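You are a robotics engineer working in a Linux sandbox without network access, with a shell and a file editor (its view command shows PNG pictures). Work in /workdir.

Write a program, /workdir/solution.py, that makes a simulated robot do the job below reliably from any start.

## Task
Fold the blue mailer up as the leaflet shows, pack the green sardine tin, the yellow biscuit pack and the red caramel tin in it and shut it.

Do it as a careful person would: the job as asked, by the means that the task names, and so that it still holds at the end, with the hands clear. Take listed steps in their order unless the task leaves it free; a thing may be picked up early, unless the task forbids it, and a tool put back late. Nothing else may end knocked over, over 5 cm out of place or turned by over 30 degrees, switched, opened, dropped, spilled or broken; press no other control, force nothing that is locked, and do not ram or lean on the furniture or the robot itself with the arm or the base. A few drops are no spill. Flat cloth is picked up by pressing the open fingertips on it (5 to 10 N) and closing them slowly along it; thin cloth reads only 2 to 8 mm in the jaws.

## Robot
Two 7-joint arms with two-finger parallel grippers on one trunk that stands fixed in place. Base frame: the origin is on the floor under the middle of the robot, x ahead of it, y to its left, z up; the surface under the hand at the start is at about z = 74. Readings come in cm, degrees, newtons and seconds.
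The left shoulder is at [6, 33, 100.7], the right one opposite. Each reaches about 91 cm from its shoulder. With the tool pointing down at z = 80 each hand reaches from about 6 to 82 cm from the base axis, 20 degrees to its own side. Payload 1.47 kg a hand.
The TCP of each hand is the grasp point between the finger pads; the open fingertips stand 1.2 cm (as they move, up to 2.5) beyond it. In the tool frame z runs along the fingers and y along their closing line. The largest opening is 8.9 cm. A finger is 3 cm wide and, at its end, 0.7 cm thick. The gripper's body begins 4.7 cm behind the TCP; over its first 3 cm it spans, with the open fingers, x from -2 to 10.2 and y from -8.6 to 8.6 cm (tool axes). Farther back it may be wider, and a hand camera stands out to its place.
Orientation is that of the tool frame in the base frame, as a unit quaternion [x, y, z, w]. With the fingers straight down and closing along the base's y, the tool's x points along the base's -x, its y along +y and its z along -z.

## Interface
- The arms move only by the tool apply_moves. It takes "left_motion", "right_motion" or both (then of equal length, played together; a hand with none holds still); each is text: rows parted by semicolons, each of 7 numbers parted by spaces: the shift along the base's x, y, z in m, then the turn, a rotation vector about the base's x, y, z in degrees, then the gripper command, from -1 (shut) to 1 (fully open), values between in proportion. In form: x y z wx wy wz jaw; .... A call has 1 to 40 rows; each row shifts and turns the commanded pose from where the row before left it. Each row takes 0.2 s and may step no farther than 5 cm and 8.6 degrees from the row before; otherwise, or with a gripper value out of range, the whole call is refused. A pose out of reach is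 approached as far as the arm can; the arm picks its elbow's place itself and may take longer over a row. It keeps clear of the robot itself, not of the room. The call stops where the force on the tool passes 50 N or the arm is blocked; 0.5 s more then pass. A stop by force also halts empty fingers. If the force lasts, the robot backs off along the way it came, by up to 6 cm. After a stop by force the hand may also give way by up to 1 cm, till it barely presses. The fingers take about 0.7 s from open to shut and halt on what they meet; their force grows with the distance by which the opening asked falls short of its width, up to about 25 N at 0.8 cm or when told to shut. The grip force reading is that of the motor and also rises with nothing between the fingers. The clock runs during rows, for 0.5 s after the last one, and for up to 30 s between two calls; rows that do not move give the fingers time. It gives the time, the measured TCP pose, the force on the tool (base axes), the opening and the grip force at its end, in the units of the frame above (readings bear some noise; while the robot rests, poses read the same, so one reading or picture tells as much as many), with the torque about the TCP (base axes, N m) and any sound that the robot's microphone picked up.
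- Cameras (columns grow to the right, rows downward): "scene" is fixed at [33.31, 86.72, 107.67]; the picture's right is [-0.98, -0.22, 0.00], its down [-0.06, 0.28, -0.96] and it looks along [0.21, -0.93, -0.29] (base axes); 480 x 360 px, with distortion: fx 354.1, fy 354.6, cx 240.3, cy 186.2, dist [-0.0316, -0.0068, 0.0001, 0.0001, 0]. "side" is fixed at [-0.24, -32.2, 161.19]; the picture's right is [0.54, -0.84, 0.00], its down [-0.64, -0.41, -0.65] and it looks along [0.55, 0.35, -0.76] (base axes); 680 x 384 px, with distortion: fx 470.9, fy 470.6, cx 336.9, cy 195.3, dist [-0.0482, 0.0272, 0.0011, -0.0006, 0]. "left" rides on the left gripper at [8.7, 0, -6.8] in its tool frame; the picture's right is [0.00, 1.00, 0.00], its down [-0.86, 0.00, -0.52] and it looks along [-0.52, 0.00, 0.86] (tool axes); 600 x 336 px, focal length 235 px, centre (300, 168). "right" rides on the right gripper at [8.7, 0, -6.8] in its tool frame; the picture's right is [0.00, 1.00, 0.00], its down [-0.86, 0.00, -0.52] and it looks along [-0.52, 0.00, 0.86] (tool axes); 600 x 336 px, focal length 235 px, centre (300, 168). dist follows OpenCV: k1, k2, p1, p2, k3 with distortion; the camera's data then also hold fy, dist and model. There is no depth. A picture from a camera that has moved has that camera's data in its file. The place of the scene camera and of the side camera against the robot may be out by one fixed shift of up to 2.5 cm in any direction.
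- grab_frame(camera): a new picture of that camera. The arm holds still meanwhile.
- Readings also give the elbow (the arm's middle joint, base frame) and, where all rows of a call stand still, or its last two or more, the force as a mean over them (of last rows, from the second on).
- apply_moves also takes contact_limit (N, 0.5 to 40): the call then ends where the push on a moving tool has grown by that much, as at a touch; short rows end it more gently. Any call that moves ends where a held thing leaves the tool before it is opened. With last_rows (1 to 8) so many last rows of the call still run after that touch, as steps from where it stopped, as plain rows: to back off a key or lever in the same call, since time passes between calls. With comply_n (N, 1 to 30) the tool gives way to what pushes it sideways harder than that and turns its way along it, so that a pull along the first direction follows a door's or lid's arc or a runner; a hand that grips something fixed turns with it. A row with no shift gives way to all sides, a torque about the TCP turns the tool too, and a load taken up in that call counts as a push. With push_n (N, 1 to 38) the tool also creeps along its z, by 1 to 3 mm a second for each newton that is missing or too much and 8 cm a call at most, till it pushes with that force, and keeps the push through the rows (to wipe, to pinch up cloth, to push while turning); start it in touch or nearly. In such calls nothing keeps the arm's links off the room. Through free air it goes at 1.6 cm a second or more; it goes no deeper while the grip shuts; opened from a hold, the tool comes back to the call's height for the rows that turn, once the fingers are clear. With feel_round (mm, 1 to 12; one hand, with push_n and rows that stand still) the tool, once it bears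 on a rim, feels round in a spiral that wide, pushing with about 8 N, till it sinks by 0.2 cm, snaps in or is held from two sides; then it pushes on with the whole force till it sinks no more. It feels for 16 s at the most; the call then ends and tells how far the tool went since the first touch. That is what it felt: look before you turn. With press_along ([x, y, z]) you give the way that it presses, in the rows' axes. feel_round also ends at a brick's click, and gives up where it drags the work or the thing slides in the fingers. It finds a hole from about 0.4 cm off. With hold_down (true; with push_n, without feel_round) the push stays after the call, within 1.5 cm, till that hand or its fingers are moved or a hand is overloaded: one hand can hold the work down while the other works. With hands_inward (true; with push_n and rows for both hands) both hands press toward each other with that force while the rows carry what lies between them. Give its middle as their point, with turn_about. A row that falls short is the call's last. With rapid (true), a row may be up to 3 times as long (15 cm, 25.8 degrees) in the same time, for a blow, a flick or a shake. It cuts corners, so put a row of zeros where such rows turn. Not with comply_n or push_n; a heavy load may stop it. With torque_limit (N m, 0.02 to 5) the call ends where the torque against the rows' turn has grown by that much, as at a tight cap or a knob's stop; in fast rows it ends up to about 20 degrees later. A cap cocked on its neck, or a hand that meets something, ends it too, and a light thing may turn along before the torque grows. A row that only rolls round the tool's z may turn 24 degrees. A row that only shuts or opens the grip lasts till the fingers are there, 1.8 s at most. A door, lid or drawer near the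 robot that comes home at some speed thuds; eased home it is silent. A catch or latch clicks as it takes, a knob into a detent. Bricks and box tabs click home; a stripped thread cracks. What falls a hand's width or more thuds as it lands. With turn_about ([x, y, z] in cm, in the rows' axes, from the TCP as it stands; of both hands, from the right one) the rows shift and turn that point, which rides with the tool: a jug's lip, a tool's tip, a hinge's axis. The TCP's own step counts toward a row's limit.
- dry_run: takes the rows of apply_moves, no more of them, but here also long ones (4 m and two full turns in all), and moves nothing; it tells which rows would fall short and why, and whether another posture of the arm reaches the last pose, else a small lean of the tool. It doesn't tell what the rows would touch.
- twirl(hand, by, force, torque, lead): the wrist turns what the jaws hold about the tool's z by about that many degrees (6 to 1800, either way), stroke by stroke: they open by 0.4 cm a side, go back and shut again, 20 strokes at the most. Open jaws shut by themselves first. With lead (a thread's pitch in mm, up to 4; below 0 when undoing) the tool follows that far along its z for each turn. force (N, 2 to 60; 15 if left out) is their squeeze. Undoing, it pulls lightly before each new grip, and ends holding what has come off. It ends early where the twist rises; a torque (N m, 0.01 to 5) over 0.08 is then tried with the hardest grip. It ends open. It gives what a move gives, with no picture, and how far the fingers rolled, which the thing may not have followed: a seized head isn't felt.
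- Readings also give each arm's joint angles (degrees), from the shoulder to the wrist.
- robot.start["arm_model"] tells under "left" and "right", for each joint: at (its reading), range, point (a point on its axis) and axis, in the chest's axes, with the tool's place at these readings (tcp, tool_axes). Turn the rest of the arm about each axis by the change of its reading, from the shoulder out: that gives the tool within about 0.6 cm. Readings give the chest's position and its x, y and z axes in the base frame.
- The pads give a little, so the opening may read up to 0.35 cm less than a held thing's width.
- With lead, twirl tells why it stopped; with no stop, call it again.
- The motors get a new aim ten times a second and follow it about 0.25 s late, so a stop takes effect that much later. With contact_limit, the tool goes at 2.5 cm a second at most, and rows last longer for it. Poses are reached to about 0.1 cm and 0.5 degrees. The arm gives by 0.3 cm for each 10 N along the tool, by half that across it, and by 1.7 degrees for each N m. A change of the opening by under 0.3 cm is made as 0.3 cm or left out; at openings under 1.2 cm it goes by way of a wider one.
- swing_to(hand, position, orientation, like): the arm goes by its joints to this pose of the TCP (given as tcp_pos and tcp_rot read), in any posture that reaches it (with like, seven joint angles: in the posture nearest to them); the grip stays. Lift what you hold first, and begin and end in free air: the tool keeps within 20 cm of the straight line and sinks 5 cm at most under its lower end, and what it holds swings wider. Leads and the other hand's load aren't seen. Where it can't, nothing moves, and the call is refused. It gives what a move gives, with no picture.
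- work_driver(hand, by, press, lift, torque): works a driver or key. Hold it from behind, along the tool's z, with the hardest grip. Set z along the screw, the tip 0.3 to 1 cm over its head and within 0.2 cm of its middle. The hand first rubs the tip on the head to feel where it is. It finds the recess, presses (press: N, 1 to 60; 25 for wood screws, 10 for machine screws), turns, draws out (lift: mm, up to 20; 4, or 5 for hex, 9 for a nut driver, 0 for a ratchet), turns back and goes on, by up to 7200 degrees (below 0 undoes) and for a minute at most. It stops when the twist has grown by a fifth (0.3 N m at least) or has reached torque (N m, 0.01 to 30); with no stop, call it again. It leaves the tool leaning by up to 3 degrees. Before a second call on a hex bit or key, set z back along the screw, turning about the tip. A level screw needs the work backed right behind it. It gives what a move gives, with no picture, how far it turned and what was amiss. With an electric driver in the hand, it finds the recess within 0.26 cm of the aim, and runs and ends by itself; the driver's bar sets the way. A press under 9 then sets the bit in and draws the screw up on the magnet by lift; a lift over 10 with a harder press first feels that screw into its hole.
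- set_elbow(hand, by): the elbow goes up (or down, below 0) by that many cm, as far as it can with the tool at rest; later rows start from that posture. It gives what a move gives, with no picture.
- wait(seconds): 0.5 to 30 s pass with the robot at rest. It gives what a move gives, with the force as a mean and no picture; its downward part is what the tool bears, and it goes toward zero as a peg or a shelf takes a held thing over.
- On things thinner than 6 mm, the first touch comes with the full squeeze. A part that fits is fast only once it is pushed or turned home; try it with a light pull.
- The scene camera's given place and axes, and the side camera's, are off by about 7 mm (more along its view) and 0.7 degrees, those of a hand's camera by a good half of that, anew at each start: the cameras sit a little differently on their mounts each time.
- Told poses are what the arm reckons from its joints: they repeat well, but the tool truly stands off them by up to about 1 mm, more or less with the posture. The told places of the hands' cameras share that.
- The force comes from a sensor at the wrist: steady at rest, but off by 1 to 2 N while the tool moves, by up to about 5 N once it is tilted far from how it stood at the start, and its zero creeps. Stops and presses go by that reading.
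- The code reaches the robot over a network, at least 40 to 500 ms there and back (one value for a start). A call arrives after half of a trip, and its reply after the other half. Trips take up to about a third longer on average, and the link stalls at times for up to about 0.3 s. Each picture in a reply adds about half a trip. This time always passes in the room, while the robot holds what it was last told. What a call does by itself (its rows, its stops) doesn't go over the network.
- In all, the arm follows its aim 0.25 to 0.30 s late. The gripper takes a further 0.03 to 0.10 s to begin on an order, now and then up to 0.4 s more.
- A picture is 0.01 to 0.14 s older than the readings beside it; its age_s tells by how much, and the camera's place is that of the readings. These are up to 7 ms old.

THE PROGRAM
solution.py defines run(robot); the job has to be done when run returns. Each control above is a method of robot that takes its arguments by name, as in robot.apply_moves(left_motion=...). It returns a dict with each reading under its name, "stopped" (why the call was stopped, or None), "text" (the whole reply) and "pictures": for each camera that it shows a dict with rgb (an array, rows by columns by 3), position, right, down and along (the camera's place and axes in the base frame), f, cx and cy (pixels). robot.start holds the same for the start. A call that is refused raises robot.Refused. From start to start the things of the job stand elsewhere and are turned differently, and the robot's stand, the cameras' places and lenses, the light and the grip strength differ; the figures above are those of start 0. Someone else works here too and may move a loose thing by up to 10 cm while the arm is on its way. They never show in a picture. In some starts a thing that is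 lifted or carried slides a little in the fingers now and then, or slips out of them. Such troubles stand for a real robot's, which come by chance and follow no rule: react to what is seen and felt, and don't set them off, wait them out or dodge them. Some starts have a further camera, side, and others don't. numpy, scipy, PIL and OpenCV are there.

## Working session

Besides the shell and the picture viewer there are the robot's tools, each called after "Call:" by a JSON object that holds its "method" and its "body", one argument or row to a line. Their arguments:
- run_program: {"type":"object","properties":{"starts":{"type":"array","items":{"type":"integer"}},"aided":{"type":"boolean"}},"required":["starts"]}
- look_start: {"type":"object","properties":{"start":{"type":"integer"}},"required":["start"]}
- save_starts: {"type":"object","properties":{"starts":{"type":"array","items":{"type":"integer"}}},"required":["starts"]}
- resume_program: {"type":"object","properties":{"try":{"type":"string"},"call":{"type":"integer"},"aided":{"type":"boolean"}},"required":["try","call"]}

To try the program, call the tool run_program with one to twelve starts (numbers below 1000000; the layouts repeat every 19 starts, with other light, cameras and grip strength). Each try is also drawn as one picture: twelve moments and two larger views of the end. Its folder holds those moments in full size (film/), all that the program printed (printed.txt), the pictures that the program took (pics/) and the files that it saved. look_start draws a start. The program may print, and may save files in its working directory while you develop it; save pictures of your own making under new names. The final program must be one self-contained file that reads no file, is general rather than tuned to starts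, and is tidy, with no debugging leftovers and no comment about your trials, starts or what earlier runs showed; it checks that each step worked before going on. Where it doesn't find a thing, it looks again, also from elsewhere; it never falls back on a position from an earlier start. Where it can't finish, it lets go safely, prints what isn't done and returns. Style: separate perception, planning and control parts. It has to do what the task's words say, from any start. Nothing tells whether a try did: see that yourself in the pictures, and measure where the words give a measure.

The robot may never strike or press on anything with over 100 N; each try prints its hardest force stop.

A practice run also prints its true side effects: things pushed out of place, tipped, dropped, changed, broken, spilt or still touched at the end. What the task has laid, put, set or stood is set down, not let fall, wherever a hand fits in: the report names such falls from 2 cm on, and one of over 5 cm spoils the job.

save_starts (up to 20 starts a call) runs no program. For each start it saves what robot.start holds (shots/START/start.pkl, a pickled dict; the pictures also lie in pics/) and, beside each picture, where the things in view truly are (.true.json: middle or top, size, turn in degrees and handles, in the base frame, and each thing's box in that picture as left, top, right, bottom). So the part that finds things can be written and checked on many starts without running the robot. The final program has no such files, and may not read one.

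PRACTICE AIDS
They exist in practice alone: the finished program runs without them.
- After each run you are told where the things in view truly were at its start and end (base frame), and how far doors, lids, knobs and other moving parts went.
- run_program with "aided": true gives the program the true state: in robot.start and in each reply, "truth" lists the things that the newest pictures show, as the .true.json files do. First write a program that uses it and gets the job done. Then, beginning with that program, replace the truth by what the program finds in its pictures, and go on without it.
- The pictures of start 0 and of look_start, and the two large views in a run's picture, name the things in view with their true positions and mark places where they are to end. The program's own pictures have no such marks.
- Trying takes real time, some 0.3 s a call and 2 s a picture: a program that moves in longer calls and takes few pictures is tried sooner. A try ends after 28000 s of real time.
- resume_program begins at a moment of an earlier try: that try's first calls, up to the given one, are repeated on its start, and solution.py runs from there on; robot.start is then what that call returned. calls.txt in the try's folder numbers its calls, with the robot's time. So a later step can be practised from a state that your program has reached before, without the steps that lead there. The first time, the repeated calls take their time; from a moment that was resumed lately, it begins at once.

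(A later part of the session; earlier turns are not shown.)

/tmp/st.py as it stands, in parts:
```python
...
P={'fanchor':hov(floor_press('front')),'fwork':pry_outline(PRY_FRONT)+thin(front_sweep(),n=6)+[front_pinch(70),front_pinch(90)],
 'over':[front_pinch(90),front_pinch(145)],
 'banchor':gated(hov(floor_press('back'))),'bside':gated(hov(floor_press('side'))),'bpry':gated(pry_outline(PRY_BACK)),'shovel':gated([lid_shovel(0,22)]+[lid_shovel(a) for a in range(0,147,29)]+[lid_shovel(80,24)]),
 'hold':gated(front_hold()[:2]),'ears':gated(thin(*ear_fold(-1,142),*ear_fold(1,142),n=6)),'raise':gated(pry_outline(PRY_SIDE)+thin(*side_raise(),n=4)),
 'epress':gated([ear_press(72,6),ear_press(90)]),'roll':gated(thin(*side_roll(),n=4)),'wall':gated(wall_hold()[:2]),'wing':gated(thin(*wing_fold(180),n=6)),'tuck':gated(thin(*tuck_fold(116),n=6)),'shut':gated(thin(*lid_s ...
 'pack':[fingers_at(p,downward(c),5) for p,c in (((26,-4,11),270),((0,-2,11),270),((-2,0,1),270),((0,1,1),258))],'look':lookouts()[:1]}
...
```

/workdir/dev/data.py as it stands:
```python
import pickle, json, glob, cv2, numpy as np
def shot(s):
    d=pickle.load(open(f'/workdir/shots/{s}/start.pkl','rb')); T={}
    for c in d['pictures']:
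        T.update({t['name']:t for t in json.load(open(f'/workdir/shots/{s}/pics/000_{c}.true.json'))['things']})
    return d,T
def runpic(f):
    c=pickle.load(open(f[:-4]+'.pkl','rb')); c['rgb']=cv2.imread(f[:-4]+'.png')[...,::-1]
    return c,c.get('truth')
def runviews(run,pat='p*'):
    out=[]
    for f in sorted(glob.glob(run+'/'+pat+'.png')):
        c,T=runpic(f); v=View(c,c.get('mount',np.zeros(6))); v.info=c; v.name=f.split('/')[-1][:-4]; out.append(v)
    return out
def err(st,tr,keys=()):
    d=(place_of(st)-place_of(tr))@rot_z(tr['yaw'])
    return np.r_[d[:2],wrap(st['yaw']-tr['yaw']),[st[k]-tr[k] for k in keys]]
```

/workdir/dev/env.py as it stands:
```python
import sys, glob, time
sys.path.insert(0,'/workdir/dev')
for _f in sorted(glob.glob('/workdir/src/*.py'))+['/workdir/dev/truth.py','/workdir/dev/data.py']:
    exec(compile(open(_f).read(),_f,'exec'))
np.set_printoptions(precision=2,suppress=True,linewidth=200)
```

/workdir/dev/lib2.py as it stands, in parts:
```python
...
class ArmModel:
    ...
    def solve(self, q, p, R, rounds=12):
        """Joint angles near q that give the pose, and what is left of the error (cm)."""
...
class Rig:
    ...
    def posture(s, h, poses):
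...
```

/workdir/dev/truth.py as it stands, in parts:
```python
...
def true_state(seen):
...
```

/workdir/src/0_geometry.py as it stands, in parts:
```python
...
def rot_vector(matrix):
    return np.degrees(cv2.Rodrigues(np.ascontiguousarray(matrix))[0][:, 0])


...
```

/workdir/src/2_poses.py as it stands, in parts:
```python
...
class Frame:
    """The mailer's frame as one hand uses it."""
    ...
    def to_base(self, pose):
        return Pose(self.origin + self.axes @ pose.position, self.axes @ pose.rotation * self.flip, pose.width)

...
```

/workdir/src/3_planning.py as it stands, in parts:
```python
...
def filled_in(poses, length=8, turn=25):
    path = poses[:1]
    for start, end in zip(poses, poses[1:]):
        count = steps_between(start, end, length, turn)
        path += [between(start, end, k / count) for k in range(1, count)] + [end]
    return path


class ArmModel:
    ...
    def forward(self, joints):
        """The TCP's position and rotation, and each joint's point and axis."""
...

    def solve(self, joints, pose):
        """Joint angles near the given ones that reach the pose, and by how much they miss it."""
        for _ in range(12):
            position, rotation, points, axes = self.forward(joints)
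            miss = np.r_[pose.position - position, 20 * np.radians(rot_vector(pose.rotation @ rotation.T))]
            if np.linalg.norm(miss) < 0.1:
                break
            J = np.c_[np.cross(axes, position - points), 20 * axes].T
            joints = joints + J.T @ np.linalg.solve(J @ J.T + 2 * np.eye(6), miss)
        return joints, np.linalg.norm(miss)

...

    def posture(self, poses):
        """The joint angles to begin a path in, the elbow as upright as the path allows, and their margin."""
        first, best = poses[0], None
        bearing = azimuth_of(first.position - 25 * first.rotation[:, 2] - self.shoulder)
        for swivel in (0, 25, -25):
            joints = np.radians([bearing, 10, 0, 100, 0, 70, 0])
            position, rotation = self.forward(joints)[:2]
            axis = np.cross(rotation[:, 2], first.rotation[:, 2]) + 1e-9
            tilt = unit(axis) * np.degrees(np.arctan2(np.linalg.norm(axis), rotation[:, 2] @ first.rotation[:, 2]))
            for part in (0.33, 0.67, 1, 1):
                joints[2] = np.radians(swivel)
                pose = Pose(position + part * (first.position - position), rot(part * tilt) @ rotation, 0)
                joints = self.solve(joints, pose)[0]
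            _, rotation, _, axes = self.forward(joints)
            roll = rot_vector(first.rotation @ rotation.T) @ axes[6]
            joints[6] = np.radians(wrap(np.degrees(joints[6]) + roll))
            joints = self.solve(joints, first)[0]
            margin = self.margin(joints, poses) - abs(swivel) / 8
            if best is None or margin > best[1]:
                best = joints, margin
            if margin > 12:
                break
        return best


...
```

```bash
cd /workdir; cat dev/steps.py
```

```text
def yaw_of(g): return np.degrees(np.arctan2(g.B[1, 0], g.B[0, 0]))
def swivel(g, by):
    "left finger pushes the left panel's edge"
    sg = np.sign(by); h = 'left'
    start = V(-23.3, sg * 8.0, 0); pivot = V(14.5, 6, 0)
    g.go(h, g.G(start + V(0, 0, 1.2), 0), 6)
    g.play('touch', contact_limit=3, step=.3, left=g.shift(h, (0, 0, -2.5)))
    z = g.tip(h)[2] + .03
    c = V(-23.3, sg * 6.85, z)
    g.play('swivel', step=1, left=[g.G(c, 0)] + [g.G(pivot + rz(a) @ (c - pivot), a) for a in np.linspace(0, by, 8)[1:]])
    g.play('up', left=g.up(h, 8))

def drag(g, h, x, y):
    d = V(x, y, 74) - g.O
    g.go(h, g.G((0, 4, 1.5), 0), 6)
    g.play('touch', contact_limit=4, step=.4, **{h: g.shift(h, (0, 0, -2.5))})
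    p, R = g.cmd[h]
    g.play('drag', push_n=14, press_along=[0, 0, -1], step=.7, **{h: [(p, R, 0)] * 3 + [(p + d + unit(d) * .6, R, 0)]})
    g.play('up', **{h: g.up(h, 10)})

def hinge_pt(theta, r, off):
    "outward distance from the hinge and height of a point r along a panel and off behind its mid-plane"
    return r * cosd(theta) + off * sind(theta), .15 + r * sind(theta) - off * cosd(theta)



def turn_about(axis, deg): return Rot.from_rotvec(V(*axis) * deg, degrees=True).as_matrix()
def force(g, h): return g.B.T @ np.array(g.last[h + '_force'])
def park(g, h):
    s = 1 if h == 'left' else -1
    g.play('park^', step=4, **{h: g.up(h, 16)})
    g.swing(h, (V(38, 50 * s if s > 0 else -22, 100), DOWN @ rz(180), g.w[h]))

def pry(g, h, edge, az, cam, hinge_az, r, angles, push, name, w=8.87, gap=.7, lean=3, z=10):
    "pad against the panel's edge at 'edge' (X,Y); az: outward normal of the edge; r: distance to the hinge"
    out = V(cosd(az), sind(az), 0); e = V(*edge, 0); rad = V(cosd(hinge_az), sind(hinge_az), 0)
    pt = V(0, w / 2 * np.sign(down(cam)[:, 1] @ out), 0)
    if z: g.travel(h, g.G(e + gap * out + V(0, 0, .8), cam, az, lean, w, pt), z)
    else: g.play('go^', **{h: g.G(e + gap * out + V(0, 0, .8), cam, az, lean, w, pt)})
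    zero = force(g, h)
    g.play('touch^', contact_limit=3, step=.3, **{h: g.shift(h, (0, 0, -2))})
    z0 = g.tip(h, pt)[2]; give = push / 11; s = ''; ok = True; met = False
    for th in angles:
        T = turn_about(np.cross(rad, V(0, 0, 1)), th)
        g.play('^', step=.3, **{h: g.G(e - r * rad + T @ (r * rad - give * out) + V(0, 0, z0 + .03 * push * min(1, th / 6)), cam, az, lean, w, pt)})
        f = T.T @ (force(g, h) - zero); A = f @ out
        s += ' %d:%.0f A%.1f N%.1f' % (th, g.ang(name), A, -f[2])
        if met and A < .25 * push: ok = False; break
        met = met or A > .4 * push
        if met: give += np.clip((push - A) / 11, -.3, .3) * (th > 0)
    g.play('off', **{h: g.shift(h, T @ out * (give + .8) + out * .7)})
    log('  pry', name, 'z0 %.2f give %.2f' % (z0, give), s)
    return ok and met

def fold_front(g):
    h = 'left'; X = -6.5
    g.go('right', g.G((0, 0, 1.5), 90, 0, 35), 10); g.press('right', 28, (0, 6, 0))
    g.see()
    for k in range(3):
        if pry(g, h, (X, -14.15), 270, 180, 270, 7.5, (0, 4, 8, 12, 16, 20, 25, 30, 35), 11, 'F', z=0 if k else 10): break
        g.see()
    else: raise Halt
    g.see()
    def edge(th, over, r, w, lean=20):
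        d, z = hinge_pt(th, r, .15)
        return g.G((X, -6.65 - d, z), 180, 270, lean, w, (0, -w / 2, -over))
    g.play('under^', left=[g.G((X, -15.3, 3), 180, 270, 20, 5, (0, -2.5, 0)), g.G((X, -15.2, .45), 180, 270, 20, 5, (0, -2.5, 0))])
    g.play('sweep', step=1, left=[edge(th, .6 + (th - 8) / 32, 7.15, 5 - (th - 8) / 25) for th in range(8, 71, 5)])
    if g.ang('F') < 50: raise Halt
    g.play('grip', step=.5, hold=2, left=[pinch_front(g, 70, 1.5), pinch_front(g, 70)])
    park(g, 'right')
def pinch_front(g, th, w=0, X=-6.5):
    d, z = hinge_pt(th, 4.8, 0)
    return g.G((X, -6.65 - d, z), 180, 270, 90 - th, w)

def carry(g, h, x, y, yaw=-90):
    "moves the blank by the held wall"
    p, R = g.cmd[h]; O1 = V(x, y, 74); d = (yaw - yaw_of(g) + 180) % 360 - 180
    way = [(g.O + (O1 - g.O) * t + rz(d * t) @ (p - g.O) + V(0, 0, .15), rz(d * t) @ R, g.w[h]) for t in (0, .25, .5, .75, 1)]
    way.append((way[-1][0] - V(0, 0, .15),) + way[-1][1:])
    g.O = O1; g.B = rz(yaw)
    g.play('carry', step=1.5, turn=4, **{h: way})

def axes(z, y):
    z = unit(z); y = unit(y - (y @ z) * z)
    return np.c_[np.cross(y, z), y, z]
def lid_push(g, th, X=-12.6, side=-1):
    u, n, l = V(0, cosd(th), sind(th)), V(0, -sind(th), cosd(th)), V(-1, 0, 0)
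    e, a, w = np.interp(th, (0, 60), (36, 0)), np.interp(th, (0, 80), (0, 28)), np.interp(th, (20, 70), (8.87, 1.6))
    R = axes(-(cosd(e) * (cosd(a) * l + sind(a) * u) + sind(e) * n), side * n)
    return g.tcp(V(X, 6.65, .15) + 16.5 * u + np.interp(th, (0, 30), (.8, -.15)) * n, R, w, (0, -side * w / 2, 0))
def pry_back(g):
    h = 'left'
    g.go('right', g.G((3, 0, 1.5), 180, 0, 25), 12); g.press('right', 20)
    g.see()
    for k in range(3):
        if pry(g, h, (-12, 25.85), 108.4, 18.4, 90, 19.2, (0, 3, 7, 12, 18, 25, 33, 42), 6, 'B', z=0 if k else 14): break
        g.see()
    else: raise Halt
def sweep_back(g, side=-1, top=146):
    h = 'left'; g.see()
    at = lambda th, X=-12.6: lid_push(g, th, X, side)
    g.go(h, at(0, -22), 20, 'go^', then=[at(th) for th in range(0, 141, 20)])
    g.play('in', step=1.5, left=at(0))
    g.play('sweep', step=2, left=[at(th) for th in range(6, 85, 6)])
    if g.ang('B') < 50: raise Halt
    g.play('back', step=2, left=[at(th) for th in range(78, 29, -6)])
    g.go('right', g.G((22.5, 0, 1.5), 0, w=8.87), 14); g.press('right', 25)
    g.see()
    g.play('over', step=2, left=[at(th) for th in np.linspace(30, top, 19)[1:]])
    g.robot.wait(seconds=15); g.n += 1
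    g.play('back', step=2, left=[at(th) for th in np.linspace(top, 80, 11)[1:]])
    g.play('out', left=[at(80, -24)])

def hold_front(g, h, X, cam):
    g.go(h, g.G((X * 4, -8, 20), cam, w=5), 14, 'go^')
    g.play('go^', **{h: g.G((X, -7.4, 10), cam, w=5)})
    g.play('down^', **{h: g.G((X, -7.4, 4.6), cam, w=5)})
    g.play('pinch', hold=2, **{h: [g.G((X, -6.65, 4.6), cam, w=2.5), g.G((X, -6.65, 4.6), cam, w=0)]})
def bear(g, h, n=10):
    g.play('bear', hold=4, push_n=n, hold_down=True, press_along=[0, 0, -1], **{h: g.shift(h, (0, 0, 0))})

def ear_pose(g, m, k, al, rho, z=1.7, off=0):
    "m: +1 right, -1 left; k: +1 back, -1 front"
    t, n = V(cosd(al), -k * sind(al), 0), V(sind(al), k * cosd(al), 0)
    c = V(10.5, k * (6.65 + (.5 if k > 0 else 0)), z) + rho * t + n * (.15 + off + .37 * abs(n[0]) + 1.6 * abs(n[1]))
    return g.G(c, 270, 0, 55, 0, m=m)
def fold_ears(g, h, m, top=142):
    for k in (-1, 1):
        arc = [ear_pose(g, m, k, al, np.interp(al, (80, 135), (4.3, 4.9))) for al in np.linspace(0, top, 13)]
        if k < 0: g.go(h, ear_pose(g, m, k, 0, 4.3, off=2), 12, 'go^', then=arc)
        else: g.play('round^', **{h: [g.G((19.5, 0, 2.5), 270, 0, 55, m=m), ear_pose(g, m, k, 0, 9, 2.5, 2), ear_pose(g, m, k, 0, 4.3, off=2)]})
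        g.play('ear', step=1.2, **{h: arc})
        g.robot.wait(seconds=3); g.n += 1
        g.play('out', step=1.5, **{h: [arc[-3], arc[-5], g.G((15, k * 2, 2), 270, 0, 55, m=m)]})

def wall_pose(g, m, a, bc, r, lean, w):
    "leading fingertip on the inner wall's outer face"
    psi = a + bc; u = lambda d: V(cosd(d), 0, sind(d))
    n = u(psi - 90)
    P = V(10.82, 0, .15) + 7.51 * u(a) + .69 * u(a + bc / 2) + r * u(psi) + .15 * n
    lead = u(180 - lean)
    sg = np.sign(down(270)[0, 1]) * -1
    return g.G(P, 270, 0, lean, w, (0, sg * (w / 2 + (.65 if lead @ n < 0 else 0)), 0), m=m)
def raise_side(g, h, m):
    nm = 'r' if m > 0 else 'l'
    for k in range(3):
        if pry(g, h, (26.35 * m, 0), 90 - 90 * m, 270, 90 - 90 * m, 7.7, (0, 6, 13, 20, 28, 37, 47, 58), 8, nm + 'i', w=7, lean=4, z=0 if k else 6): break
        g.see()
    else: raise Halt
    u = lambda d: V(cosd(d), 0, sind(d))
    def tip(a, bc, r, lean, w=5): return g.G(V(10.82, 0, .15) + 8.2 * u(a) + r * u(a + bc) + .15 * u(a + bc - 90), 270, 0, lean, w, (0, -SG * w / 2, 0), m=m)
    g.play('under^', **{h: [tip(0, 30, 10, 20), tip(0, 7, 8.6, 40)]})
    g.play('in', step=1, **{h: [tip(0, 8, 6.5, 40), tip(0, 18, 5.3, 40), tip(0, 35, 4.5, 40)]})
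    g.play('lift', step=1, **{h: [tip(a, 40, 4.3, max(0, 40 - a)) for a in range(10, 81, 10)]})
    g.play('up', **{h: [tip(60, 30, 5, 0), g.G((18, 0, 18), 270, w=5, m=m)]})
SG = -np.sign(down(270)[0, 1])
def roll_side(g, h, m):
    g.play('behind', **{h: [g.up(h, 18), g.G((25, 0, 17), 270, 0, 20, m=m), g.G((25, 0, 7), 270, 0, 45, m=m)]})
    g.play('sweep', step=1.5, **{h: [wall_pose(g, m, a, min(45, a - 10), 5.0, 45 - (a - 30) / 4, 8.87 * np.clip((a - 45) / 45, 0, 1)) for a in range(30, 91, 10)]})
    g.play('fold', step=1.2, **{h: [wall_pose(g, m, 91, bc, 5.6, np.interp(bc, (45, 90), (30, 20)), 8.87) for bc in range(60, 91, 15)]})
    for bcs in ((100, 110, 120), (130, 140, 150), (160, 170)):
        way = []
        for bc in bcs:
            r = np.interp(bc, (90, 150), (5.6, 4.4)); lean = np.interp(bc, (90, 140), (20, 0))
            w = min(8.87, (1.0 + r * sind(bc) + np.interp(bc, (90, 125), (1.8, 0))) / cosd(lean))
            way.append(wall_pose(g, m, 90, bc, r, lean, w))
        g.play('roll', step=1, hold=1, **{h: way})
    g.play('down', step=.6, **{h: [g.G((10.45, 0, 3.2), 270, w=1.5, m=m), g.G((10.45, 0, 1.1), 270, w=1.5, m=m)]})
    g.play('snug', hold=3, **{h: g.shift(h, (0, 0, 0), .8)})
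    for z in (.9, .3, .3, .3, .3, .3, .3, .3):
        g.play('press', step=.3, hold=1, **{h: g.shift(h, (0, 0, -z))})
        if 'click' in g.last['text'] or g.last[h + '_force'][2] > 33: break
    else: raise Halt

def press_ears(g, h, m, n=15):
    at = lambda th, dz=0: g.G((10.9, 6.65 - 3.2 * sind(th) + 7.15 * cosd(th) - .33 - 3.25, .15 + 7.0 * sind(th) + 3.2 * cosd(th) + dz), 0, w=6.5, m=m)
    g.go(h, at(72, 1.2), 12, 'go^')
    g.play('touch', contact_limit=3, step=.3, **{h: g.shift(h, (0, 0, -2))})
    g.play('drag', step=.4, **{h: [at(th, -.25) for th in range(72, 91, 3)]})
    bear(g, h, n)
def let_go(g, h, z=12):
    g.play('open^', hold=2, **{h: g.shift(h, (0, 0, 0), 4)})
    g.play('up', **{h: g.up(h, z)})

def hold_wall(g, h, m):
    g.go(h, g.G((10.47, -2.5, 10), 270, w=4, m=m), 12, 'go^')
    g.play('hold', hold=3, **{h: [g.G((10.47, -2.5, 4.2), 270, w=4, m=m), g.G((10.47, -2.5, 4.2), 270, w=0, m=m)]}); bear(g, h, 8)
def tuck_pose(g, m, th, w, X=5.2):
    t = V(0, -sind(th), cosd(th)); z = V(-m, 0, 0)
    return g.tcp(V(m * X, 6.85, 20.6) + 4.2 * t, axes(z, np.cross(z, t)), w)
def fold_tuck(g, h, m, top=112):
    arc = [tuck_pose(g, m, th, 1.0) for th in np.linspace(0, top, 15)]
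    g.play('clear^', **{h: [g.up(h, 14), g.G((22, -3, 20), 270, w=5, m=m)]})
    g.swing(h, tuck_pose(g, m, 0, 5, 20), arc)
    g.play('in', hold=2, **{h: [tuck_pose(g, m, 0, 5), arc[0]]})
    g.play('tuck', **{h: arc})
    g.play('out', **{h: [tuck_pose(g, m, 70, 3), tuck_pose(g, m, 70, 3, 20)]})
def wing_pose(g, m, al, rho, off=0):
    t, n = V(cosd(al), -sind(al), 0), V(sind(al), cosd(al), 0)
    c = V(9.7, 6.85, 15) + rho * t + n * (.15 + off + .17 * abs(n[0]) + 1.6 * abs(n[1]))
    return g.G(c, 270, 0, 75, 0, m=m)
def fold_wing(g, h, m, top=180):
    arc = [wing_pose(g, m, al, np.interp(al, (0, 80, 150), (5, 4.5, 5.4))) for al in np.linspace(0, top, 19)]
    g.swing(h, wing_pose(g, m, 0, 12, 2.5), arc)
    g.play('in^', **{h: wing_pose(g, m, 0, 5, 2.5)})
    g.play('wing', step=1.2, **{h: arc})
    g.robot.wait(seconds=3); g.n += 1
    g.play('out', step=1.5, **{h: arc[-2:8:-2] + [wing_pose(g, m, 90, 4.5, 10)]})

def wing_pose(g, m, al, rho=5.4, off=0, z=13.4, dz=0):
    "closed fingertips against the wing's outer face"
    t, n = V(m * cosd(al), -sind(al), 0), V(m * sind(al), cosd(al), 0)
    R = rx(np.interp(al, (20, 130), (0, 32))) @ ry(m * 12) @ down(270)
    c = V(m * 9.7, 6.85, z + dz) + rho * t + n * (.15 + off + 1.6 * abs(n @ R[:, 0]) + .65 * abs(n @ R[:, 1]))
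    return g.tcp(c, R, 0)
def fold_wing(g, h, m, top=170, dbg=False):
    arc = [wing_pose(g, m, al, np.interp(al, (0, 60, 150), (5.2, 4.6, 5.0))) for al in np.linspace(0, top, 19)]
    hover = wing_pose(g, m, 0, 6.5, 2.5, dz=9)
    g.travel(h, hover, 20, via=[(m * 20, 0, 23)])
    g.play('in', **{h: wing_pose(g, m, 0, 5.2, 2.5)})
    for i in range(0, 19, 3) if dbg else (): g.play('wing', step=1.2, **{h: arc[i:i + 3]})
    if not dbg: g.play('wing', step=1.2, **{h: arc})
    g.play('out', step=1.5, **{h: arc[-2:9:-2] + [wing_pose(g, m, 85, 4.5, 2), wing_pose(g, m, 70, 4.5, 8, dz=6)]})

GOODS = {'car': ('red caramel tin', 5.5), 'bis': ('yellow biscuit pack', 5.0), 'sar': ('green sardine tin', 5.6)}
def item(g, k):
    t = g.T[GOODS[k][0]]
    return g.B.T @ (V(*t['centre']) - g.O), (t['yaw'] - yaw_of(g)) % 180
def goods(g): log('   ', *['%s %s %.0f' % (k, fm(item(g, k)[0]), item(g, k)[1]) for k in GOODS if GOODS[k][0] in g.seen])
def rim_pose(g, m, z): return g.G((10.3, 0, z), 0, 0, 18, 8.0, (-1.6, 0, 0), m=m)
def press_rim(g, h, m, n=15):
    g.travel(h, rim_pose(g, m, 9.2), 12, via=[(m * 20, -2, 16)])
    g.play('touch', contact_limit=3, step=.3, **{h: g.shift(h, (0, 0, -2))})
    bear(g, h, n)
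def pick(g, k, h='right'):
    c, yaw = item(g, k); w = GOODS[k][1]
    cam = min((yaw + 180, yaw + 360, yaw), key=lambda a: abs(a - 285))
    at = lambda z, w: g.G((c[0], c[1], z), cam, w=w)
    g.travel(h, at(11, w + 2), 11, via=[(20, -4, 13)]); g.pic(h)
    g.play('down^', **{h: at(c[2] - .3, w + 2)})
    g.play('grip', hold=4, **{h: at(c[2] - .3, w - .5)})
    f0 = force(g, h)
    g.play('lift', hold=3, **{h: at(c[2] + 1, w - .5)})
    log('   w', g.last[h + '_grip_width'], 'F', g.last[h + '_finger_force']); g.pic(h)
def place(g, k, X, Y, h='right'):
    w = GOODS[k][1]
    at = lambda x, y, z, d=-.5: g.G((x, y, z), 270, w=w + d)
    g.travel(h, at(X, -2.5, 10.5), 10, via=[(20, -4, 11.5)])
    g.play('over^', **{h: at(X, Y, 10.5)}); g.pic(h)
    g.play('lower', step=2, contact_limit=4, **{h: at(X, Y, 2)})
    g.play('touch', step=.3, contact_limit=2.5, **{h: at(X, Y, .5)})
    g.play('open^', hold=3, **{h: g.shift(h, (0, 0, .1), w + .7)})
    g.play('up', **{h: g.shift(h, (0, 0, 3))}); goods(g)
def slide(g, k, to, off, h='right'):
    c, _ = item(g, k); a = c * V(1, 1, 0) + V(*off, 0); d = V(*to, 0) - c * V(1, 1, 0)
    g.play('above^', hold=2, **{h: [g.shift(h, (0, 0, 0), 0), g.G(a + V(0, 0, 3.5), 270)]})
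    g.play('touch', step=.3, contact_limit=3, **{h: g.shift(h, (0, 0, -2))})
    g.play('slide', step=.5, push_n=5, press_along=[0, 0, -1], **{h: [g.shift(h, (0, 0, 0))] * 2 + [g.shift(h, d)]})
    g.play('up', **{h: g.shift(h, (0, 0, 2))}); goods(g)

def rim_pose(g, m, z): return g.G((10.0, 0, z), 0, 0, 18, 8.0, (-1.6, 0, 0), m=m)
def along(a): return V(0, -sind(a), cosd(a))
def outward(a): return V(0, cosd(a), sind(a))
HINGE = V(0, 6.65, 7.65)
def tuck_pose(g, m, th, roll, w, X=6.0):
    z = V(-m, 0, 0); x = -along(roll)
    return g.tcp(HINGE + V(m * X, .15, 12.95) + 4.0 * along(th), np.c_[x, np.cross(z, x), z], w)
def fold_tuck(g, h, m, top=116):
    arc = [tuck_pose(g, m, th, th + 17, 1.3) for th in np.linspace(13, top, 14)]
    g.play('clear^', **{h: [g.up(h, 14), g.G((24, -6, 20), 270, w=4.5, m=m)]})
    g.swing(h, tuck_pose(g, m, 0, 30, 4.5, 20), arc)
    g.play('in', **{h: [tuck_pose(g, m, 0, 30, 4.5), tuck_pose(g, m, 0, 30, 4.5), arc[0], arc[0]]})
    g.play('tuck', **{h: arc[:7]})
    g.play('tuck', **{h: arc[7:]})
    g.pic('scene')
    g.play('out', **{h: arc[-2:6:-1] + [tuck_pose(g, m, 58, 62, 4)] * 2 + [tuck_pose(g, m, 58, 62, 4, 20)]})
def straddle(g, lam, T, lean, slack=0, rho=3.8, X=0):
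    "front fingertip on the tuck, rear fingertip on the lid"
    front = HINGE + V(X, 0, 0) + 12.95 * along(lam) + rho * along(lam + T) + .15 * outward(lam + T)
    R = rx(lean) @ down(180); back = rx(lean) @ V(0, 1, 0)
    gap = (.15 - (front - HINGE) @ outward(lam)) / (back @ outward(lam))
    corner = (HINGE + 12.95 * along(lam) - front) @ back + .3
    w = min(8.87, max(gap, corner) + slack)
    return g.tcp(front, R, w, (0, -np.sign(R[:, 1] @ back) * w / 2, 0))
def lid_press(g, lam, s, lean=0, w=8.87, X=0):
    R = rx(lean) @ down(180)
    return g.tcp(HINGE + V(X, 0, 0) + s * along(lam) + .15 * outward(lam), R, w, (0, np.sign(R[1, 1]) * w / 2, 0))
def shut(g, h='left'):
    path = [(0, 25, 0, 4), (0, 55, 0, 2.8), (2, 70, 0, 2), (5, 85, 0, 1.6), (10, 98, 0, 1), (20, 108, 0, .3), (30, 113, 0, 0), (40, 116, 3, 0), (50, 116, 8, 0), (56, 116, 11, 0), (62, 115, 14, 0), (68, 108, 17, 0)]
    way = [straddle(g, *p) for p in path]
    g.play('up^', **{h: g.G((-18, -3, 27), 180, w=7)})
    g.play('over', **{h: [g.G((0, 4, 28), 180, w=7), way[0]]})
    for i in range(1, len(way), 2): g.play('shut', step=1, contact_limit=14, **{h: way[i:i + 2]}); g.pic('scene'); log('     ', g.state(), round(way[i][2], 1)); assert not g.last['stopped'] or 'left the tool' in g.last['stopped']
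    g.play('free', step=1, **{h: [lid_press(g, 69, 7.2, 8, 7.5), lid_press(g, 70, 7.2)]})
    for lam in (76, 82, 87, 90, 92): g.play('home', step=.5, **{h: lid_press(g, lam, 7.2)})
    g.see()
    g.play('off', step=1, **{h: g.shift(h, (0, 0, 5))})
    g.see()
```

```bash
cd /workdir; cat dev/lib2.py | sed -n 1,253p | grep -n "def travel" -A32; grep -n "def go" -A22 dev/lib2.py; cat > /tmp/diag.py <<'E'
exec(open('/tmp/st.py').read().split("if __name__")[0])
def trace(side,k,x,y,yaw,skip=0):
    f=Frame(dict(x=x,y=y,z=74,yaw=yaw),side); ps=[f.to_base(p) for p in P[k][skip:]]
    m=M[side]; j,mm=m.posture(ps); print(side,k,round(mm,1))
    for p in ps:
        j,miss=m.solve(j,p); j,miss=m.solve(j,p)
        print('   ',p.position.round(0),np.degrees(j).round(0),round(miss,2))
trace('right','roll',45.5,27,-105)
trace('left','roll',45.5,27,-105)
trace('left','hold',45.5,27,-105)
trace('right','ears',45.5,27,-105)
E
python3 /tmp/diag.py
```

```text
230:    def travel(s, h, goal, z, tag='travel^', via=()):
231-        "up to height z, straight across, down"
232-        way = [s.up(h, z)]
233-        for v in via: way.append((s.O + s.B @ V(*v), way[-1][1], s.w[h]))
234-        keep = s.cmd[h]; s.cmd[h] = way[-1][:2]
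235-        way += s.route(h, (V(*goal[0][:2], max(goal[0][2], 74 + z)), goal[1], goal[2])) + [goal]
236-        s.cmd[h] = keep
237-        return s.play(tag, step=4, **{h: way})
238-    def swing(s, h, pose, then=()):
239-        q = s.posture(h, [pose, *then])
240-        s.last = s.robot.swing_to(hand=h, position=pose[0].tolist(), orientation=Rot.from_matrix(pose[1]).as_quat().tolist(), like=q.tolist()); s.n += 1
241-        s.cmd[h] = pose[:2]; s.stale.discard(h)
242-        log('#%d swing %s %s' % (s.n, h[0], np.round(s.last[h + '_joint angles']).astype(int).tolist()), s.last['stopped'] or '')
243-    def press(s, h, n=20, lean=(0, 0, 0)):
244-        "lean: sideways force (box frame) that the blank is to put on the hand"
245-        s.play('touch^', contact_limit=4, step=.4, **{h: s.shift(h, (0, 0, -2.5))})
246-        kw = dict(push_n=n, hold_down=True, press_along=[0, 0, -1])
247-        back = s.B.T @ unit((s.arm[h].points[0] - s.cmd[h][0]) * V(1, 1, 0))
248-        s.play('press^', hold=3, step=.15, **kw, **{h: s.shift(h, back * .02 * n)})
249-        f = (s.B.T @ s.last[h + '_force'] - lean) * V(1, 1, 0)
250-        s.play('ease', hold=3, step=.2, **kw, **{h: s.shift(h, f * .065)})
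251-        if s.last['stopped']: raise Halt
252-    def see(s):
253-        s.pic('side'); a = dict(s.seen); s.pic('scene'); s.seen = {**a, **s.seen}; s.frame(); log('#%d =' % s.n, s.state(), fm(s.O, 2))
223:    def go(s, h, goal, z, tag='go', then=()):
224-        "up to height z, swing across, down"
225-        top = s.up(h, z, goal[2])
226-        s.play(tag + '^', step=4, **{h: top})
227-        hover = (V(*goal[0][:2], max(goal[0][2], 74 + z)), goal[1], goal[2])
228-        s.swing(h, hover, [goal, *then])
229-        return s.play(tag, step=4, **{h: goal})
230-    def travel(s, h, goal, z, tag='travel^', via=()):
231-        "up to height z, straight across, down"
232-        way = [s.up(h, z)]
233-        for v in via: way.append((s.O + s.B @ V(*v), way[-1][1], s.w[h]))
234-        keep = s.cmd[h]; s.cmd[h] = way[-1][:2]
235-        way += s.route(h, (V(*goal[0][:2], max(goal[0][2], 74 + z)), goal[1], goal[2])) + [goal]
236-        s.cmd[h] = keep
237-        return s.play(tag, step=4, **{h: way})
238-    def swing(s, h, pose, then=()):
239-        q = s.posture(h, [pose, *then])
240-        s.last = s.robot.swing_to(hand=h, position=pose[0].tolist(), orientation=Rot.from_matrix(pose[1]).as_quat().tolist(), like=q.tolist()); s.n += 1
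241-        s.cmd[h] = pose[:2]; s.stale.discard(h)
242-        log('#%d swing %s %s' % (s.n, h[0], np.round(s.last[h + '_joint angles']).astype(int).tolist()), s.last['stopped'] or '')
243-    def press(s, h, n=20, lean=(0, 0, 0)):
244-        "lean: sideways force (box frame) that the blank is to put on the hand"
245-        s.play('touch^', contact_limit=4, step=.4, **{h: s.shift(h, (0, 0, -2.5))})
right roll -48.3
    [29.  4. 98.] [  79.  -22.  -22.  141.   -3.   40. -106.] 0.01
    [39.  2. 93.] [  83.   -8.  -38.  136.   10.   33. -129.] 0.0
    [39.  1. 83.] [ 145.  -34. -113.  155.  -15.  -19. -131.] 0.0
    [39.  4. 83.] [ 153.  -34. -116.  150.  -11.  -18. -130.] 0.0
    [42. 12. 87.] [ 179.  -24. -129.  131.   -1.    3. -122.] 0.0
    [43. 18. 83.] [ 212.  -30. -158.  111.   -2.   20. -114.] 0.0
    [43. 18. 81.] [ 222.  -37. -167.   94.   -7.   42. -108.] 0.08
    [43. 18. 80.] [ 225.  -41. -169.   86.   -9.   53. -106.] 0.01
    [43. 17. 80.] [ 225.  -41. -169.   88.   -9.   52. -106.] 0.01
    [43. 17. 80.] [ 225.  -41. -169.   89.   -9.   52. -106.] 0.01
    [43. 17. 78.] [ 225.  -43. -169.   89.  -10.   49. -106.] 0.04
left roll 8.2
    [43. 56. 98.] [-21.   5. -17. 108.  13.  84. 123.] 0.02
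    [52. 52. 93.] [-18.  18. -13.  99.  18.  79. 128.] 0.04
    [52. 53. 83.] [-28.  45. -12.  80.  33.  95. 117.] 0.0
    [52. 50. 83.] [-25.  39. -12.  89.  33.  92. 118.] 0.0
    [49. 42. 87.] [-13.  19. -13. 112.  31.  77. 125.] 0.08
    [48. 36. 83.] [ -3.  11. -11. 128.  27.  56. 133.] 0.03
    [48. 36. 81.] [  4.   7. -10. 136.  14.  40. 148.] 0.05
    [48. 36. 80.] [  7.   8. -11. 139.   3.  34. 158.] 0.01
    [48. 37. 80.] [  7.   8. -11. 138.   3.  33. 158.] 0.01
    [48. 37. 80.] [  6.   9. -12. 138.   3.  33. 157.] 0.0
    [48. 37. 78.] [  6.  12. -11. 139.   5.  30. 156.] 0.08
left hold -2.7
    [43. 55. 98.] [-16.  -9. -14. 124.  -2.  65.  46.] 0.01
    [40. 35. 90.] [ -4. -21.   1. 149.   1.  52.  72.] 0.01
    [40. 35. 81.] [ -4.  -7.   1. 155.   0.  32.  72.] 0.06
right ears -2.9
    [29.  3. 97.] [ 80. -29. -17. 155. 106.   3. 152.] 0.04
    [31. 13. 89.] [ 58.   5.   4. 134. 141.  17. 120.] 0.01
    [31. 13. 77.] [ 56.  23.   2. 134. 155.  33. 101.] 0.0
    [33. 13. 77.] [ 54.  24.   2. 133. 151.  33. 103.] 0.06
    [39. 13. 77.] [ 49.  28.   1. 125. 140.  32. 110.] 0.01
    [41. 18. 77.] [ 51.  35.   2. 113. 139.  27. 114.] 0.01
    [41. 17. 77.] [ 50.  33.   2. 117. 138.  28. 113.] 0.05
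    [39. 11. 77.] [ 47.  26.   1. 128. 138.  33. 111.] 0.01
    [40.  6. 78.] [ 43.  21.  -1. 135. 132.  37. 112.] 0.01
    [52.  8. 77.] [ 38.  35.  -3. 114. 115.  37. 126.] 0.04
    [50.  8. 77.] [ 39.  33.  -2. 117. 118.  36. 123.] 0.07
    [45. 12. 77.] [ 44.  32.  -0. 119. 128.  33. 118.] 0.01
    [46. 17. 77.] [ 47.  37.   1. 109. 128.  28. 121.] 0.01
    [45. 15. 77.] [ 46.  35.   1. 113. 130.  29. 119.] 0.02
    [43. 10. 77.] [ 44.  28.  -0. 125. 130.  34. 115.] 0.01
```

```bash
cd /workdir; python3 - <<'E'
import re
p='src/3_planning.py'; s=open(p).read()
old=s[s.index("    def solve(self, joints, pose):"):s.index("    def posture(self, poses):")]
new='''    def solve(self, joints, pose, swivel):
        """Joint angles near the given ones that reach the pose with the elbow so swivelled, and the miss that is left."""
        for _ in range(12):
            position, rotation, points, axes = self.forward(joints)
            miss = np.r_[pose.position - position, 20 * np.radians(rot_vector(pose.rotation @ rotation.T))]
            if np.linalg.norm(miss) < 0.1:
                break
            J = np.c_[np.c_[np.cross(axes, position - points), 20 * axes], 2 * np.eye(7)[2]]
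            joints = joints + np.linalg.solve(J @ J.T + 2 * np.eye(7), J @ np.r_[miss, 2 * (swivel - joints[2])])
        return joints, np.linalg.norm(miss)

    def margin(self, joints, poses):
        """The least room, in degrees, that the joints keep to their ends along a path; negative if out of reach."""
        least, swivel = 180.0, joints[2]
        for pose in filled_in(poses):
            joints, miss = self.solve(joints, pose, swivel)
            room = np.degrees(np.minimum(joints - self.limits[:, 0], self.limits[:, 1] - joints))
            stretch = (np.degrees(joints[3]) - 30) / 1.5
            least = min(least, room.min(), stretch, 180 if miss < 0.3 else -miss)
            if least < -15:
                break
        return least

'''
s=s.replace(old,new)
s=s.replace("""        for swivel in (0, 25, -25):
            joints = np.radians([bearing, 10, 0, 100, 0, 70, 0])""","""        for swivel in np.radians([0, 25, -25]):
            joints = np.radians([bearing, 10, 0, 100, 0, 70, 0]) + swivel * np.eye(7)[2]""")
s=s.replace("                joints[2] = np.radians(swivel)\n","")
s=s.replace("joints = self.solve(joints, pose)[0]\n            _, rot","joints = self.solve(joints, pose, swivel)[0]\n            _, rot")
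s=s.replace("self.solve(joints, first)[0]","self.solve(joints, first, swivel)[0]")
s=s.replace("- abs(swivel) / 8","- 7 * abs(swivel)")
open(p,'w').write(s)
E
sed -i 's/m.solve(j,p)/m.solve(j,p,sw)/g; s/print(side,k,round(mm,1))/print(side,k,round(mm,1)); sw=j[2]/' /tmp/diag.py; python3 /tmp/diag.py | head -14; python3 /tmp/st.py
```

```text
right roll -51.5
    [29.  4. 98.] [  56.  -20.   -0.  141.   10.   41. -116.] 0.01
    [39.  2. 93.] [  46.   -6.   -1.  135.   18.   34. -134.] 0.0
    [39.  1. 83.] [  48.    6.   -5.  142.  111.   24. -226.] 0.08
    [39.  4. 83.] [  47.   10.   -1.  137.  110.   21. -223.] 0.01
    [42. 12. 87.] [  53.   15.   -0.  125.   63.   14. -170.] 0.04
    [43. 18. 83.] [  55.   29.   -2.  110.   26.   22. -134.] 0.01
    [43. 18. 81.] [  55.   36.   -2.   94.    6.   42. -116.] 0.01
    [43. 18. 80.] [  55.   41.   -1.   87.    1.   53. -112.] 0.01
    [43. 17. 80.] [  54.   40.   -1.   88.    0.   52. -112.] 0.01
    [43. 17. 80.] [  54.   40.   -0.   89.    0.   51. -112.] 0.01
    [43. 17. 78.] [  54.   42.   -0.   89.    0.   49. -112.] 0.04
left roll 15.2
    [43. 56. 98.] [-36.   5.  -2. 108.  12.  84. 124.] 0.01
back [('left', 'bpry'), ('left', 'shovel'), ('right', 'banchor'), ('right', 'bside')]  columns: yaw -120 -110 -100 -90 -80 | y=42,36,30,24,18,12,6
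50  -91  -91  -91  -91  -91  -91  -91 |  -91  -91  -91  -91  -91  -91  -91 |  -91  -91  -91  -91  -91  -91  -91 |  -91  -91  -81  -91  -01  131  140 |  -91  -52  -61  161  231  171  141
45  -91  -91  -91  -91  -91  -91  -91 |  -91  -91  -91  -91  -91  -91  -91 |  -91  -91  -91  -91  -61  101  151 |  -91  -91  -41  131  231  211  171 |  -91  -61  191  251  161   91   51
40  -91  -91  -91  -91  -93  -61  -91 |  -91  -91  -91  -91   31  111  102 |  -91  -91  -61  141  212  172  162 |  -91  -61  181  281  221  141   81 |  -91  181  301  201  111   21  -41
35  -91  -91  -91  -03  -43  -93  -13 |  -91  -91  -93  -53   33  102   72 |  -91   33   53   93  133  122  112 |  -61  193  223  262  171   81   01 |  131  291  291  181   71  -41  -91
15
R [('right', 'ears'), ('right', 'raise'), ('left', 'hold')]  columns: yaw -120 -110 -100 -90 -80 | y=42,36,30,24,18,12,6
50  -91  -31  161  120  -91  -91  -91 |  -91  -31  111  -91  -91  -91  -91 |  -91  -71  -91  -91  -91  -91  -91 |  -91  -91  -91  -91  -91  -91  -91 |  -91  -91  -91  -91  -91  -91  -91
45  -91  -90  230  130   00  -91  -90 |  -51  -51  180  -91  -91  -91  -91 |  -91  -81  -91  -91  -91  -91  -91 |  -91  -91  -91  -91  -91  -91  -91 |  -91  -91  -91  -91  -91  -91  -91
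40  -31  -80  -90   30  -30  -90  -90 |  -31  151  110  -91  -91  -91  -91 |  -41  101  -91  -91  -91  -91  -91 |  -91  -91  -91  -91  -91  -91  -91 |  -91  -91  -91  -91  -91  -91  -91
35  -91  -20  -90  -90  -90  -90  -90 |  -91  122   82  -20  -90  -90  -91 |  -91   92  -91  -91  -91  -91  -91 |  -91  -91  -91  -91  -91  -91  -91 |  -91  -91  -91  -91  -91  -91  -91
12
L [('right', 'hold'), ('left', 'ears'), ('left', 'raise'), ('left', 'epress')]  columns: yaw -120 -110 -100 -90 -80 | y=42,36,30,24,18,12,6
50  -91  -91  -91  -70  -51  -91  -61 |  -90  -92  -51   51   62  -12  -62 |  -91  -91  112   32  -42  -92  -92 |  -90  -90   12  -72  -92  -92  -92 |  -90  -90  -92  -92  -92  -92  -92
45  -90  -91  -51  -30  -60  -30  -02 |  -92  -90   10   40   42  -32  -92 |  -91  -50  112   32  -62  -92  -92 |  -90   50   22  -62  -92  -92  -92 |  -50   12  -72  -92  -92  -92  -92
40  -91  -40   70   10  -10  -50  -80 |  -50  -40  -50  -10   30  -52  -92 |  -40   70   90   62  -42  -92  -92 |  -90  122   82  -22  -92  -92  -92 |  -90   72  -22  -92  -92  -92  -92
35  -91   51  120   60   30   10  -62 |  -41   10  -40  -50  -80  -42  -92 |  -90   30   40   70  -12  -92  -92 |  -90  142  122   02  -92  -92  -92 |  -50  132   32  -92  -92  -92  -92
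15
roll [('right', 'roll'), ('left', 'epress'), ('right', 'wall'), ('left', 'roll'), ('left', 'wing')]  columns: yaw -120 -110 -100 -90 -80 | y=42,36,30,24,18,12,6
50  -92  -93  -93  -90  -90  -90  -90 |  -90  -53  -90  -90  -90  -90  -90 |  -90  -90  -90  -90  -90  -90  -90 |  -90  -90  -90  -90  -90  -90  -90 |  -92  -90  -90  -90  -90  -90  -93
45  -93  -33   33  -00   50  -40  -90 |  -53  -90  -90  -90  -90  -90  -90 |  -90  -90  -90  -90  -90  -90  -90 |  -90  -90  -90  -90  -90  -90  -90 |  -90  -90  -90  -90  -93  -90  -93
40  -92   83  180   90   00  -60  -90 |  -50  -90  -90  -90  -90  -90  -90 |  -90  -90  -90  -90  -90  -90  -93 |  -90  -90  -90  -90  -90  -90  -90 |  -90  -90  -90  -90  -93  -90  -93
35   42  253  -10   20  -50  -90  -90 |   92  214  -10   40  -20  -90  -90 |  -90  -90  -90  -90  -90  -90  -93 |  -90  -90  -90  -90  -90  -93  -90 |  -90  -90  -90  -90  -90  -90  -90
17
pack [('right', 'pack')]  columns: yaw -120 -110 -100 -90 -80 | y=42,36,30,24,18,12,6
50  -90  -90  -90  -90  190  330  280 |  -90  -90  -90  -50  200  330  320 |  -90  -90  -90  -50  200  330  270 |  -90  -90  -60  -30  210  200  130 |  -90  -90  -60  -50  140   90   10
45  -90  -90  -90  120  290  280  210 |  -90  -90  -90  120  300  300  240 |  -90  -90  -90  130  300  350  290 |  -90  -90  -90  130  300  240  150 |  -90  -90  -90  140  170  100   30
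40  -90  -90  -90  230  320  230  150 |  -90  -90  -90  230  320  240  170 |  -90  -90  -30  230  340  270  210 |  -90  -90  -50  240  350  270  180 |  -90  -60  -50  240  210  130   70
35  -90  -50  100  300  280  180  100 |  -90  -90  100  300  270  180  110 |  -90  -90  100  300  280  200  140 |  -90  -90  110  310  320  250  190 |  -90  -90  120  310  250  170  140
4
tuck [('left', 'hold'), ('right', 'tuck'), ('right', 'wing')]  columns: yaw -120 -110 -100 -90 -80 | y=42,36,30,24,18,12,6
50  -92   32  -11  -91  -91  -91  -91 |  -42   51  191  101   31  -01   21 |  -92  132  241  191  161  171  162 |  -92  -92  132  242  192  122   32 |  -92  -92  -92  102   52  -32  -92
45  -42   11  -31  -91  -91  -91  -91 |  -92   21  -61  -91  -61  -91  -81 |  -52  242  161  101   71   81  131 |  -92  122  220  220  202  142   62 |  -92  -92  122  152   82  -02  -92
40  -92  -91  -91  -91  -91  -91  -91 |  -12  -11  -91  -91  -91  -91  -91 |   71  180  101   11  -51  -21   61 |   62  150  120  120  151  162   92 |  -92  102  100  110  122   32  -72
35  -52  -11  -61  -91  -91  -91  -91 |   61  -21  -91  -91  -91  -91  -91 |   31  -41   41  -71  -91  -91  -01 |  110   60   30   30   51   91  112 |  -52   40   10   20   60   82  -32
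11
shut [('left', 'shut')]  columns: yaw -120 -110 -100 -90 -80 | y=42,36,30,24,18,12,6
50  330  310  290  290  310  350  320 |  320  290  270  280  310  350  330 |  300  270  260  280  310  370  340 |  280  260  260  280  330  380  310 |  280  260  270  300  330  250  180
45  260  220  200  200  220  270  330 |  230  200  180  190  220  270  340 |  210  180  170  180  220  280  360 |  190  170  170  190  240  300  250 |  180  170  180  210  260  190  120
40  180  130  100  110  130  180  250 |  150  100   90  100  130  190  270 |  120   90   80  100  140  210  290 |  100   80   80  110  160  230  190 |  100   80   90  130  190  140   70
35  100   50   20   20   50  110  190 |   70   20  -00   10   50  120  200 |   40   00  -10   10   70  140  230 |   20  -10  -10   30   90  170  130 |   10  -10   10   50  120  140   30
4
```

```bash
cd /workdir; cat > /tmp/lay.py <<'E'
exec(open('/workdir/dev/env.py').read())
for s in range(19):
    d,T=shot(s); st=true_state(T)
    oth={k:v for k,v in T.items() if not k.startswith('blue')}
    print(s,'box %.0f %.0f %.0f'%(st['x'],st['y'],st['yaw']),' '.join('%s(%.0f,%.0f,%.0f)'%(k.split()[-2][:3] if ' ' in k else k[:5],*v.get('centre',v.get('top'))[:2],v.get('yaw',0)) for k,v in oth.items()), list(d['pictures']))
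E
python3 /tmp/lay.py; grep -n "def posture" -A28 dev/lib2.py | head -60; head -5 runs/056*/calls.txt
```

```text
0 box 39 15 -113 sar(56,-40,23) bis(53,-31,23) car(49,-23,23) goo(53,-31,23) ['scene', 'right', 'left', 'side']
1 box 34 29 -95 sar(56,-10,99) bis(46,-11,99) car(37,-12,99) goo(46,-11,99) ['scene', 'right', 'left', 'side']
2 box 37 22 -106 sar(31,-26,-79) bis(41,-24,-79) car(50,-22,-79) goo(41,-24,-79) ['scene', 'right', 'left', 'side']
3 box 46 15 -42 sar(62,-34,64) bis(53,-30,64) car(45,-26,64) goo(53,-29,64) ['scene', 'right', 'left', 'side']
4 box 45 2 -125 sar(35,-43,-53) bis(43,-37,-53) car(50,-32,-53) goo(43,-37,-53) ['scene', 'right', 'left', 'side']
5 box 39 23 -72 sar(52,-31,31) bis(47,-23,31) car(42,-15,31) goo(47,-23,31) ['scene', 'right', 'left', 'side']
6 box 45 34 -109 sar(45,-3,-144) bis(51,-11,-144) car(56,-18,-144) goo(51,-11,-144) ['scene', 'right', 'left', 'side']
7 box 54 21 -96 sar(47,-22,-68) bis(56,-18,-68) car(64,-15,-68) goo(56,-18,-68) ['scene', 'right', 'left', 'side']
8 box 49 23 -125 sar(59,-21,138) bis(53,-28,138) car(47,-34,138) goo(53,-28,138) ['scene', 'right', 'left', 'side']
9 box 44 11 -110 sar(65,-26,127) bis(58,-32,127) car(50,-38,127) goo(58,-32,127) ['scene', 'right', 'left', 'side']
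10 box 42 24 -114 sar(36,-12,176) bis(35,-22,176) car(35,-31,176) ['scene', 'right', 'left', 'side']
11 box 44 18 -114 sar(39,-20,-140) bis(45,-28,-140) car(51,-35,-140) goo(46,-28,-140) ['scene', 'right', 'left', 'side']
12 box 50 25 -59 sar(49,-28,-6) bis(50,-18,-6) car(51,-9,-6) goo(50,-18,-6) ['scene', 'right', 'left', 'side']
13 box 40 16 -86 sar(55,-26,120) bis(47,-31,120) car(39,-35,120) goo(46,-31,120) ['scene', 'right', 'left', 'side']
14 box 42 27 -110 sar(36,-16,-101) bis(45,-18,-101) car(55,-20,-101) goo(46,-18,-101) ['scene', 'right', 'left', 'side']
15 box 42 25 -64 sar(32,-13,-103) bis(41,-16,-103) car(50,-18,-103) goo(42,-16,-103) ['scene', 'right', 'left', 'side']
16 box 40 12 -122 sar(63,-33,114) bis(54,-37,114) car(46,-41,114) goo(54,-37,114) ['scene', 'right', 'left', 'side']
17 box 52 27 -112 sar(38,-14,-113) bis(46,-18,-113) car(55,-22,-113) goo(47,-18,-113) ['scene', 'right', 'left', 'side']
18 box 43 20 -117 sar(42,-8,-135) bis(48,-15,-135) car(55,-22,-135) ['scene', 'right', 'left', 'side']
198:    def posture(s, h, poses):
199-        arm = s.arm[h]; p, R = poses[0][:2]; side = 1 if h == 'left' else -1
200-        d = p - 25 * R[:, 2] - arm.points[0]; az = np.arctan2(d[1], d[0]); best = None
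201-        dense = [poses[0][:2]]
202-        for p1, R1, *_ in poses[1:]:
203-            p0, R0 = dense[-1]; rv = Rot.from_matrix(R1 @ R0.T).as_rotvec()
204-            n = int(max(1, np.ceil(np.linalg.norm(p1 - p0) / 5), np.ceil(np.linalg.norm(rv) / .3)))
205-            dense += [(p0 + (p1 - p0) * t, Rot.from_rotvec(rv * t).as_matrix() @ R0) for t in np.arange(1, n + 1) / n]
206-        for bias in (0, 30, -30):
207-            q = np.r_[az, np.radians([10, 0, 100, 0, 70, 0])]
208-            here, R0 = arm.forward(q)[:2]
209-            z0, z1 = R0[:, 2], R[:, 2]; ax = np.cross(z0, z1); sw = ax / (np.linalg.norm(ax) + 1e-9) * np.arctan2(np.linalg.norm(ax), z0 @ z1)
210-            for t in (.25, .5, .75, 1, 1):
211-                q[2] = np.radians(bias * side)
212-                q, e = arm.solve(q, here + (p - here) * t, Rot.from_rotvec(sw * t).as_matrix() @ R0)
213-            D = arm.forward(q)[1].T @ R
214-            roll = np.arctan2(D[1, 0], D[0, 0]) * np.sign(arm.forward(q)[3][6] @ z1)
215-            q[6] = (q[6] + roll + np.pi) % (2 * np.pi) - np.pi
216-            q, e = arm.solve(q, p, R)
217-            m = arm.follow(q, dense)[1]
218-            sc = min(m, 15) - abs(bias) / 10
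219-            if best is None or sc > best[0]: best = sc, q, m
220-            if m > 15: break
221-        if best[2] < 8: log('   margin', h, round(best[2], 1), np.degrees(best[1]).round())
222-        return np.degrees(best[1])
223-    def go(s, h, goal, z, tag='go', then=()):
224-        "up to height z, swing across, down"
225-        top = s.up(h, z, goal[2])
226-        s.play(tag + '^', step=4, **{h: top})
1 1.6 s apply_moves
2 6.0 s swing_to
3 7.5 s apply_moves
4 8.9 s apply_moves
5 10.0 s swing_to
```

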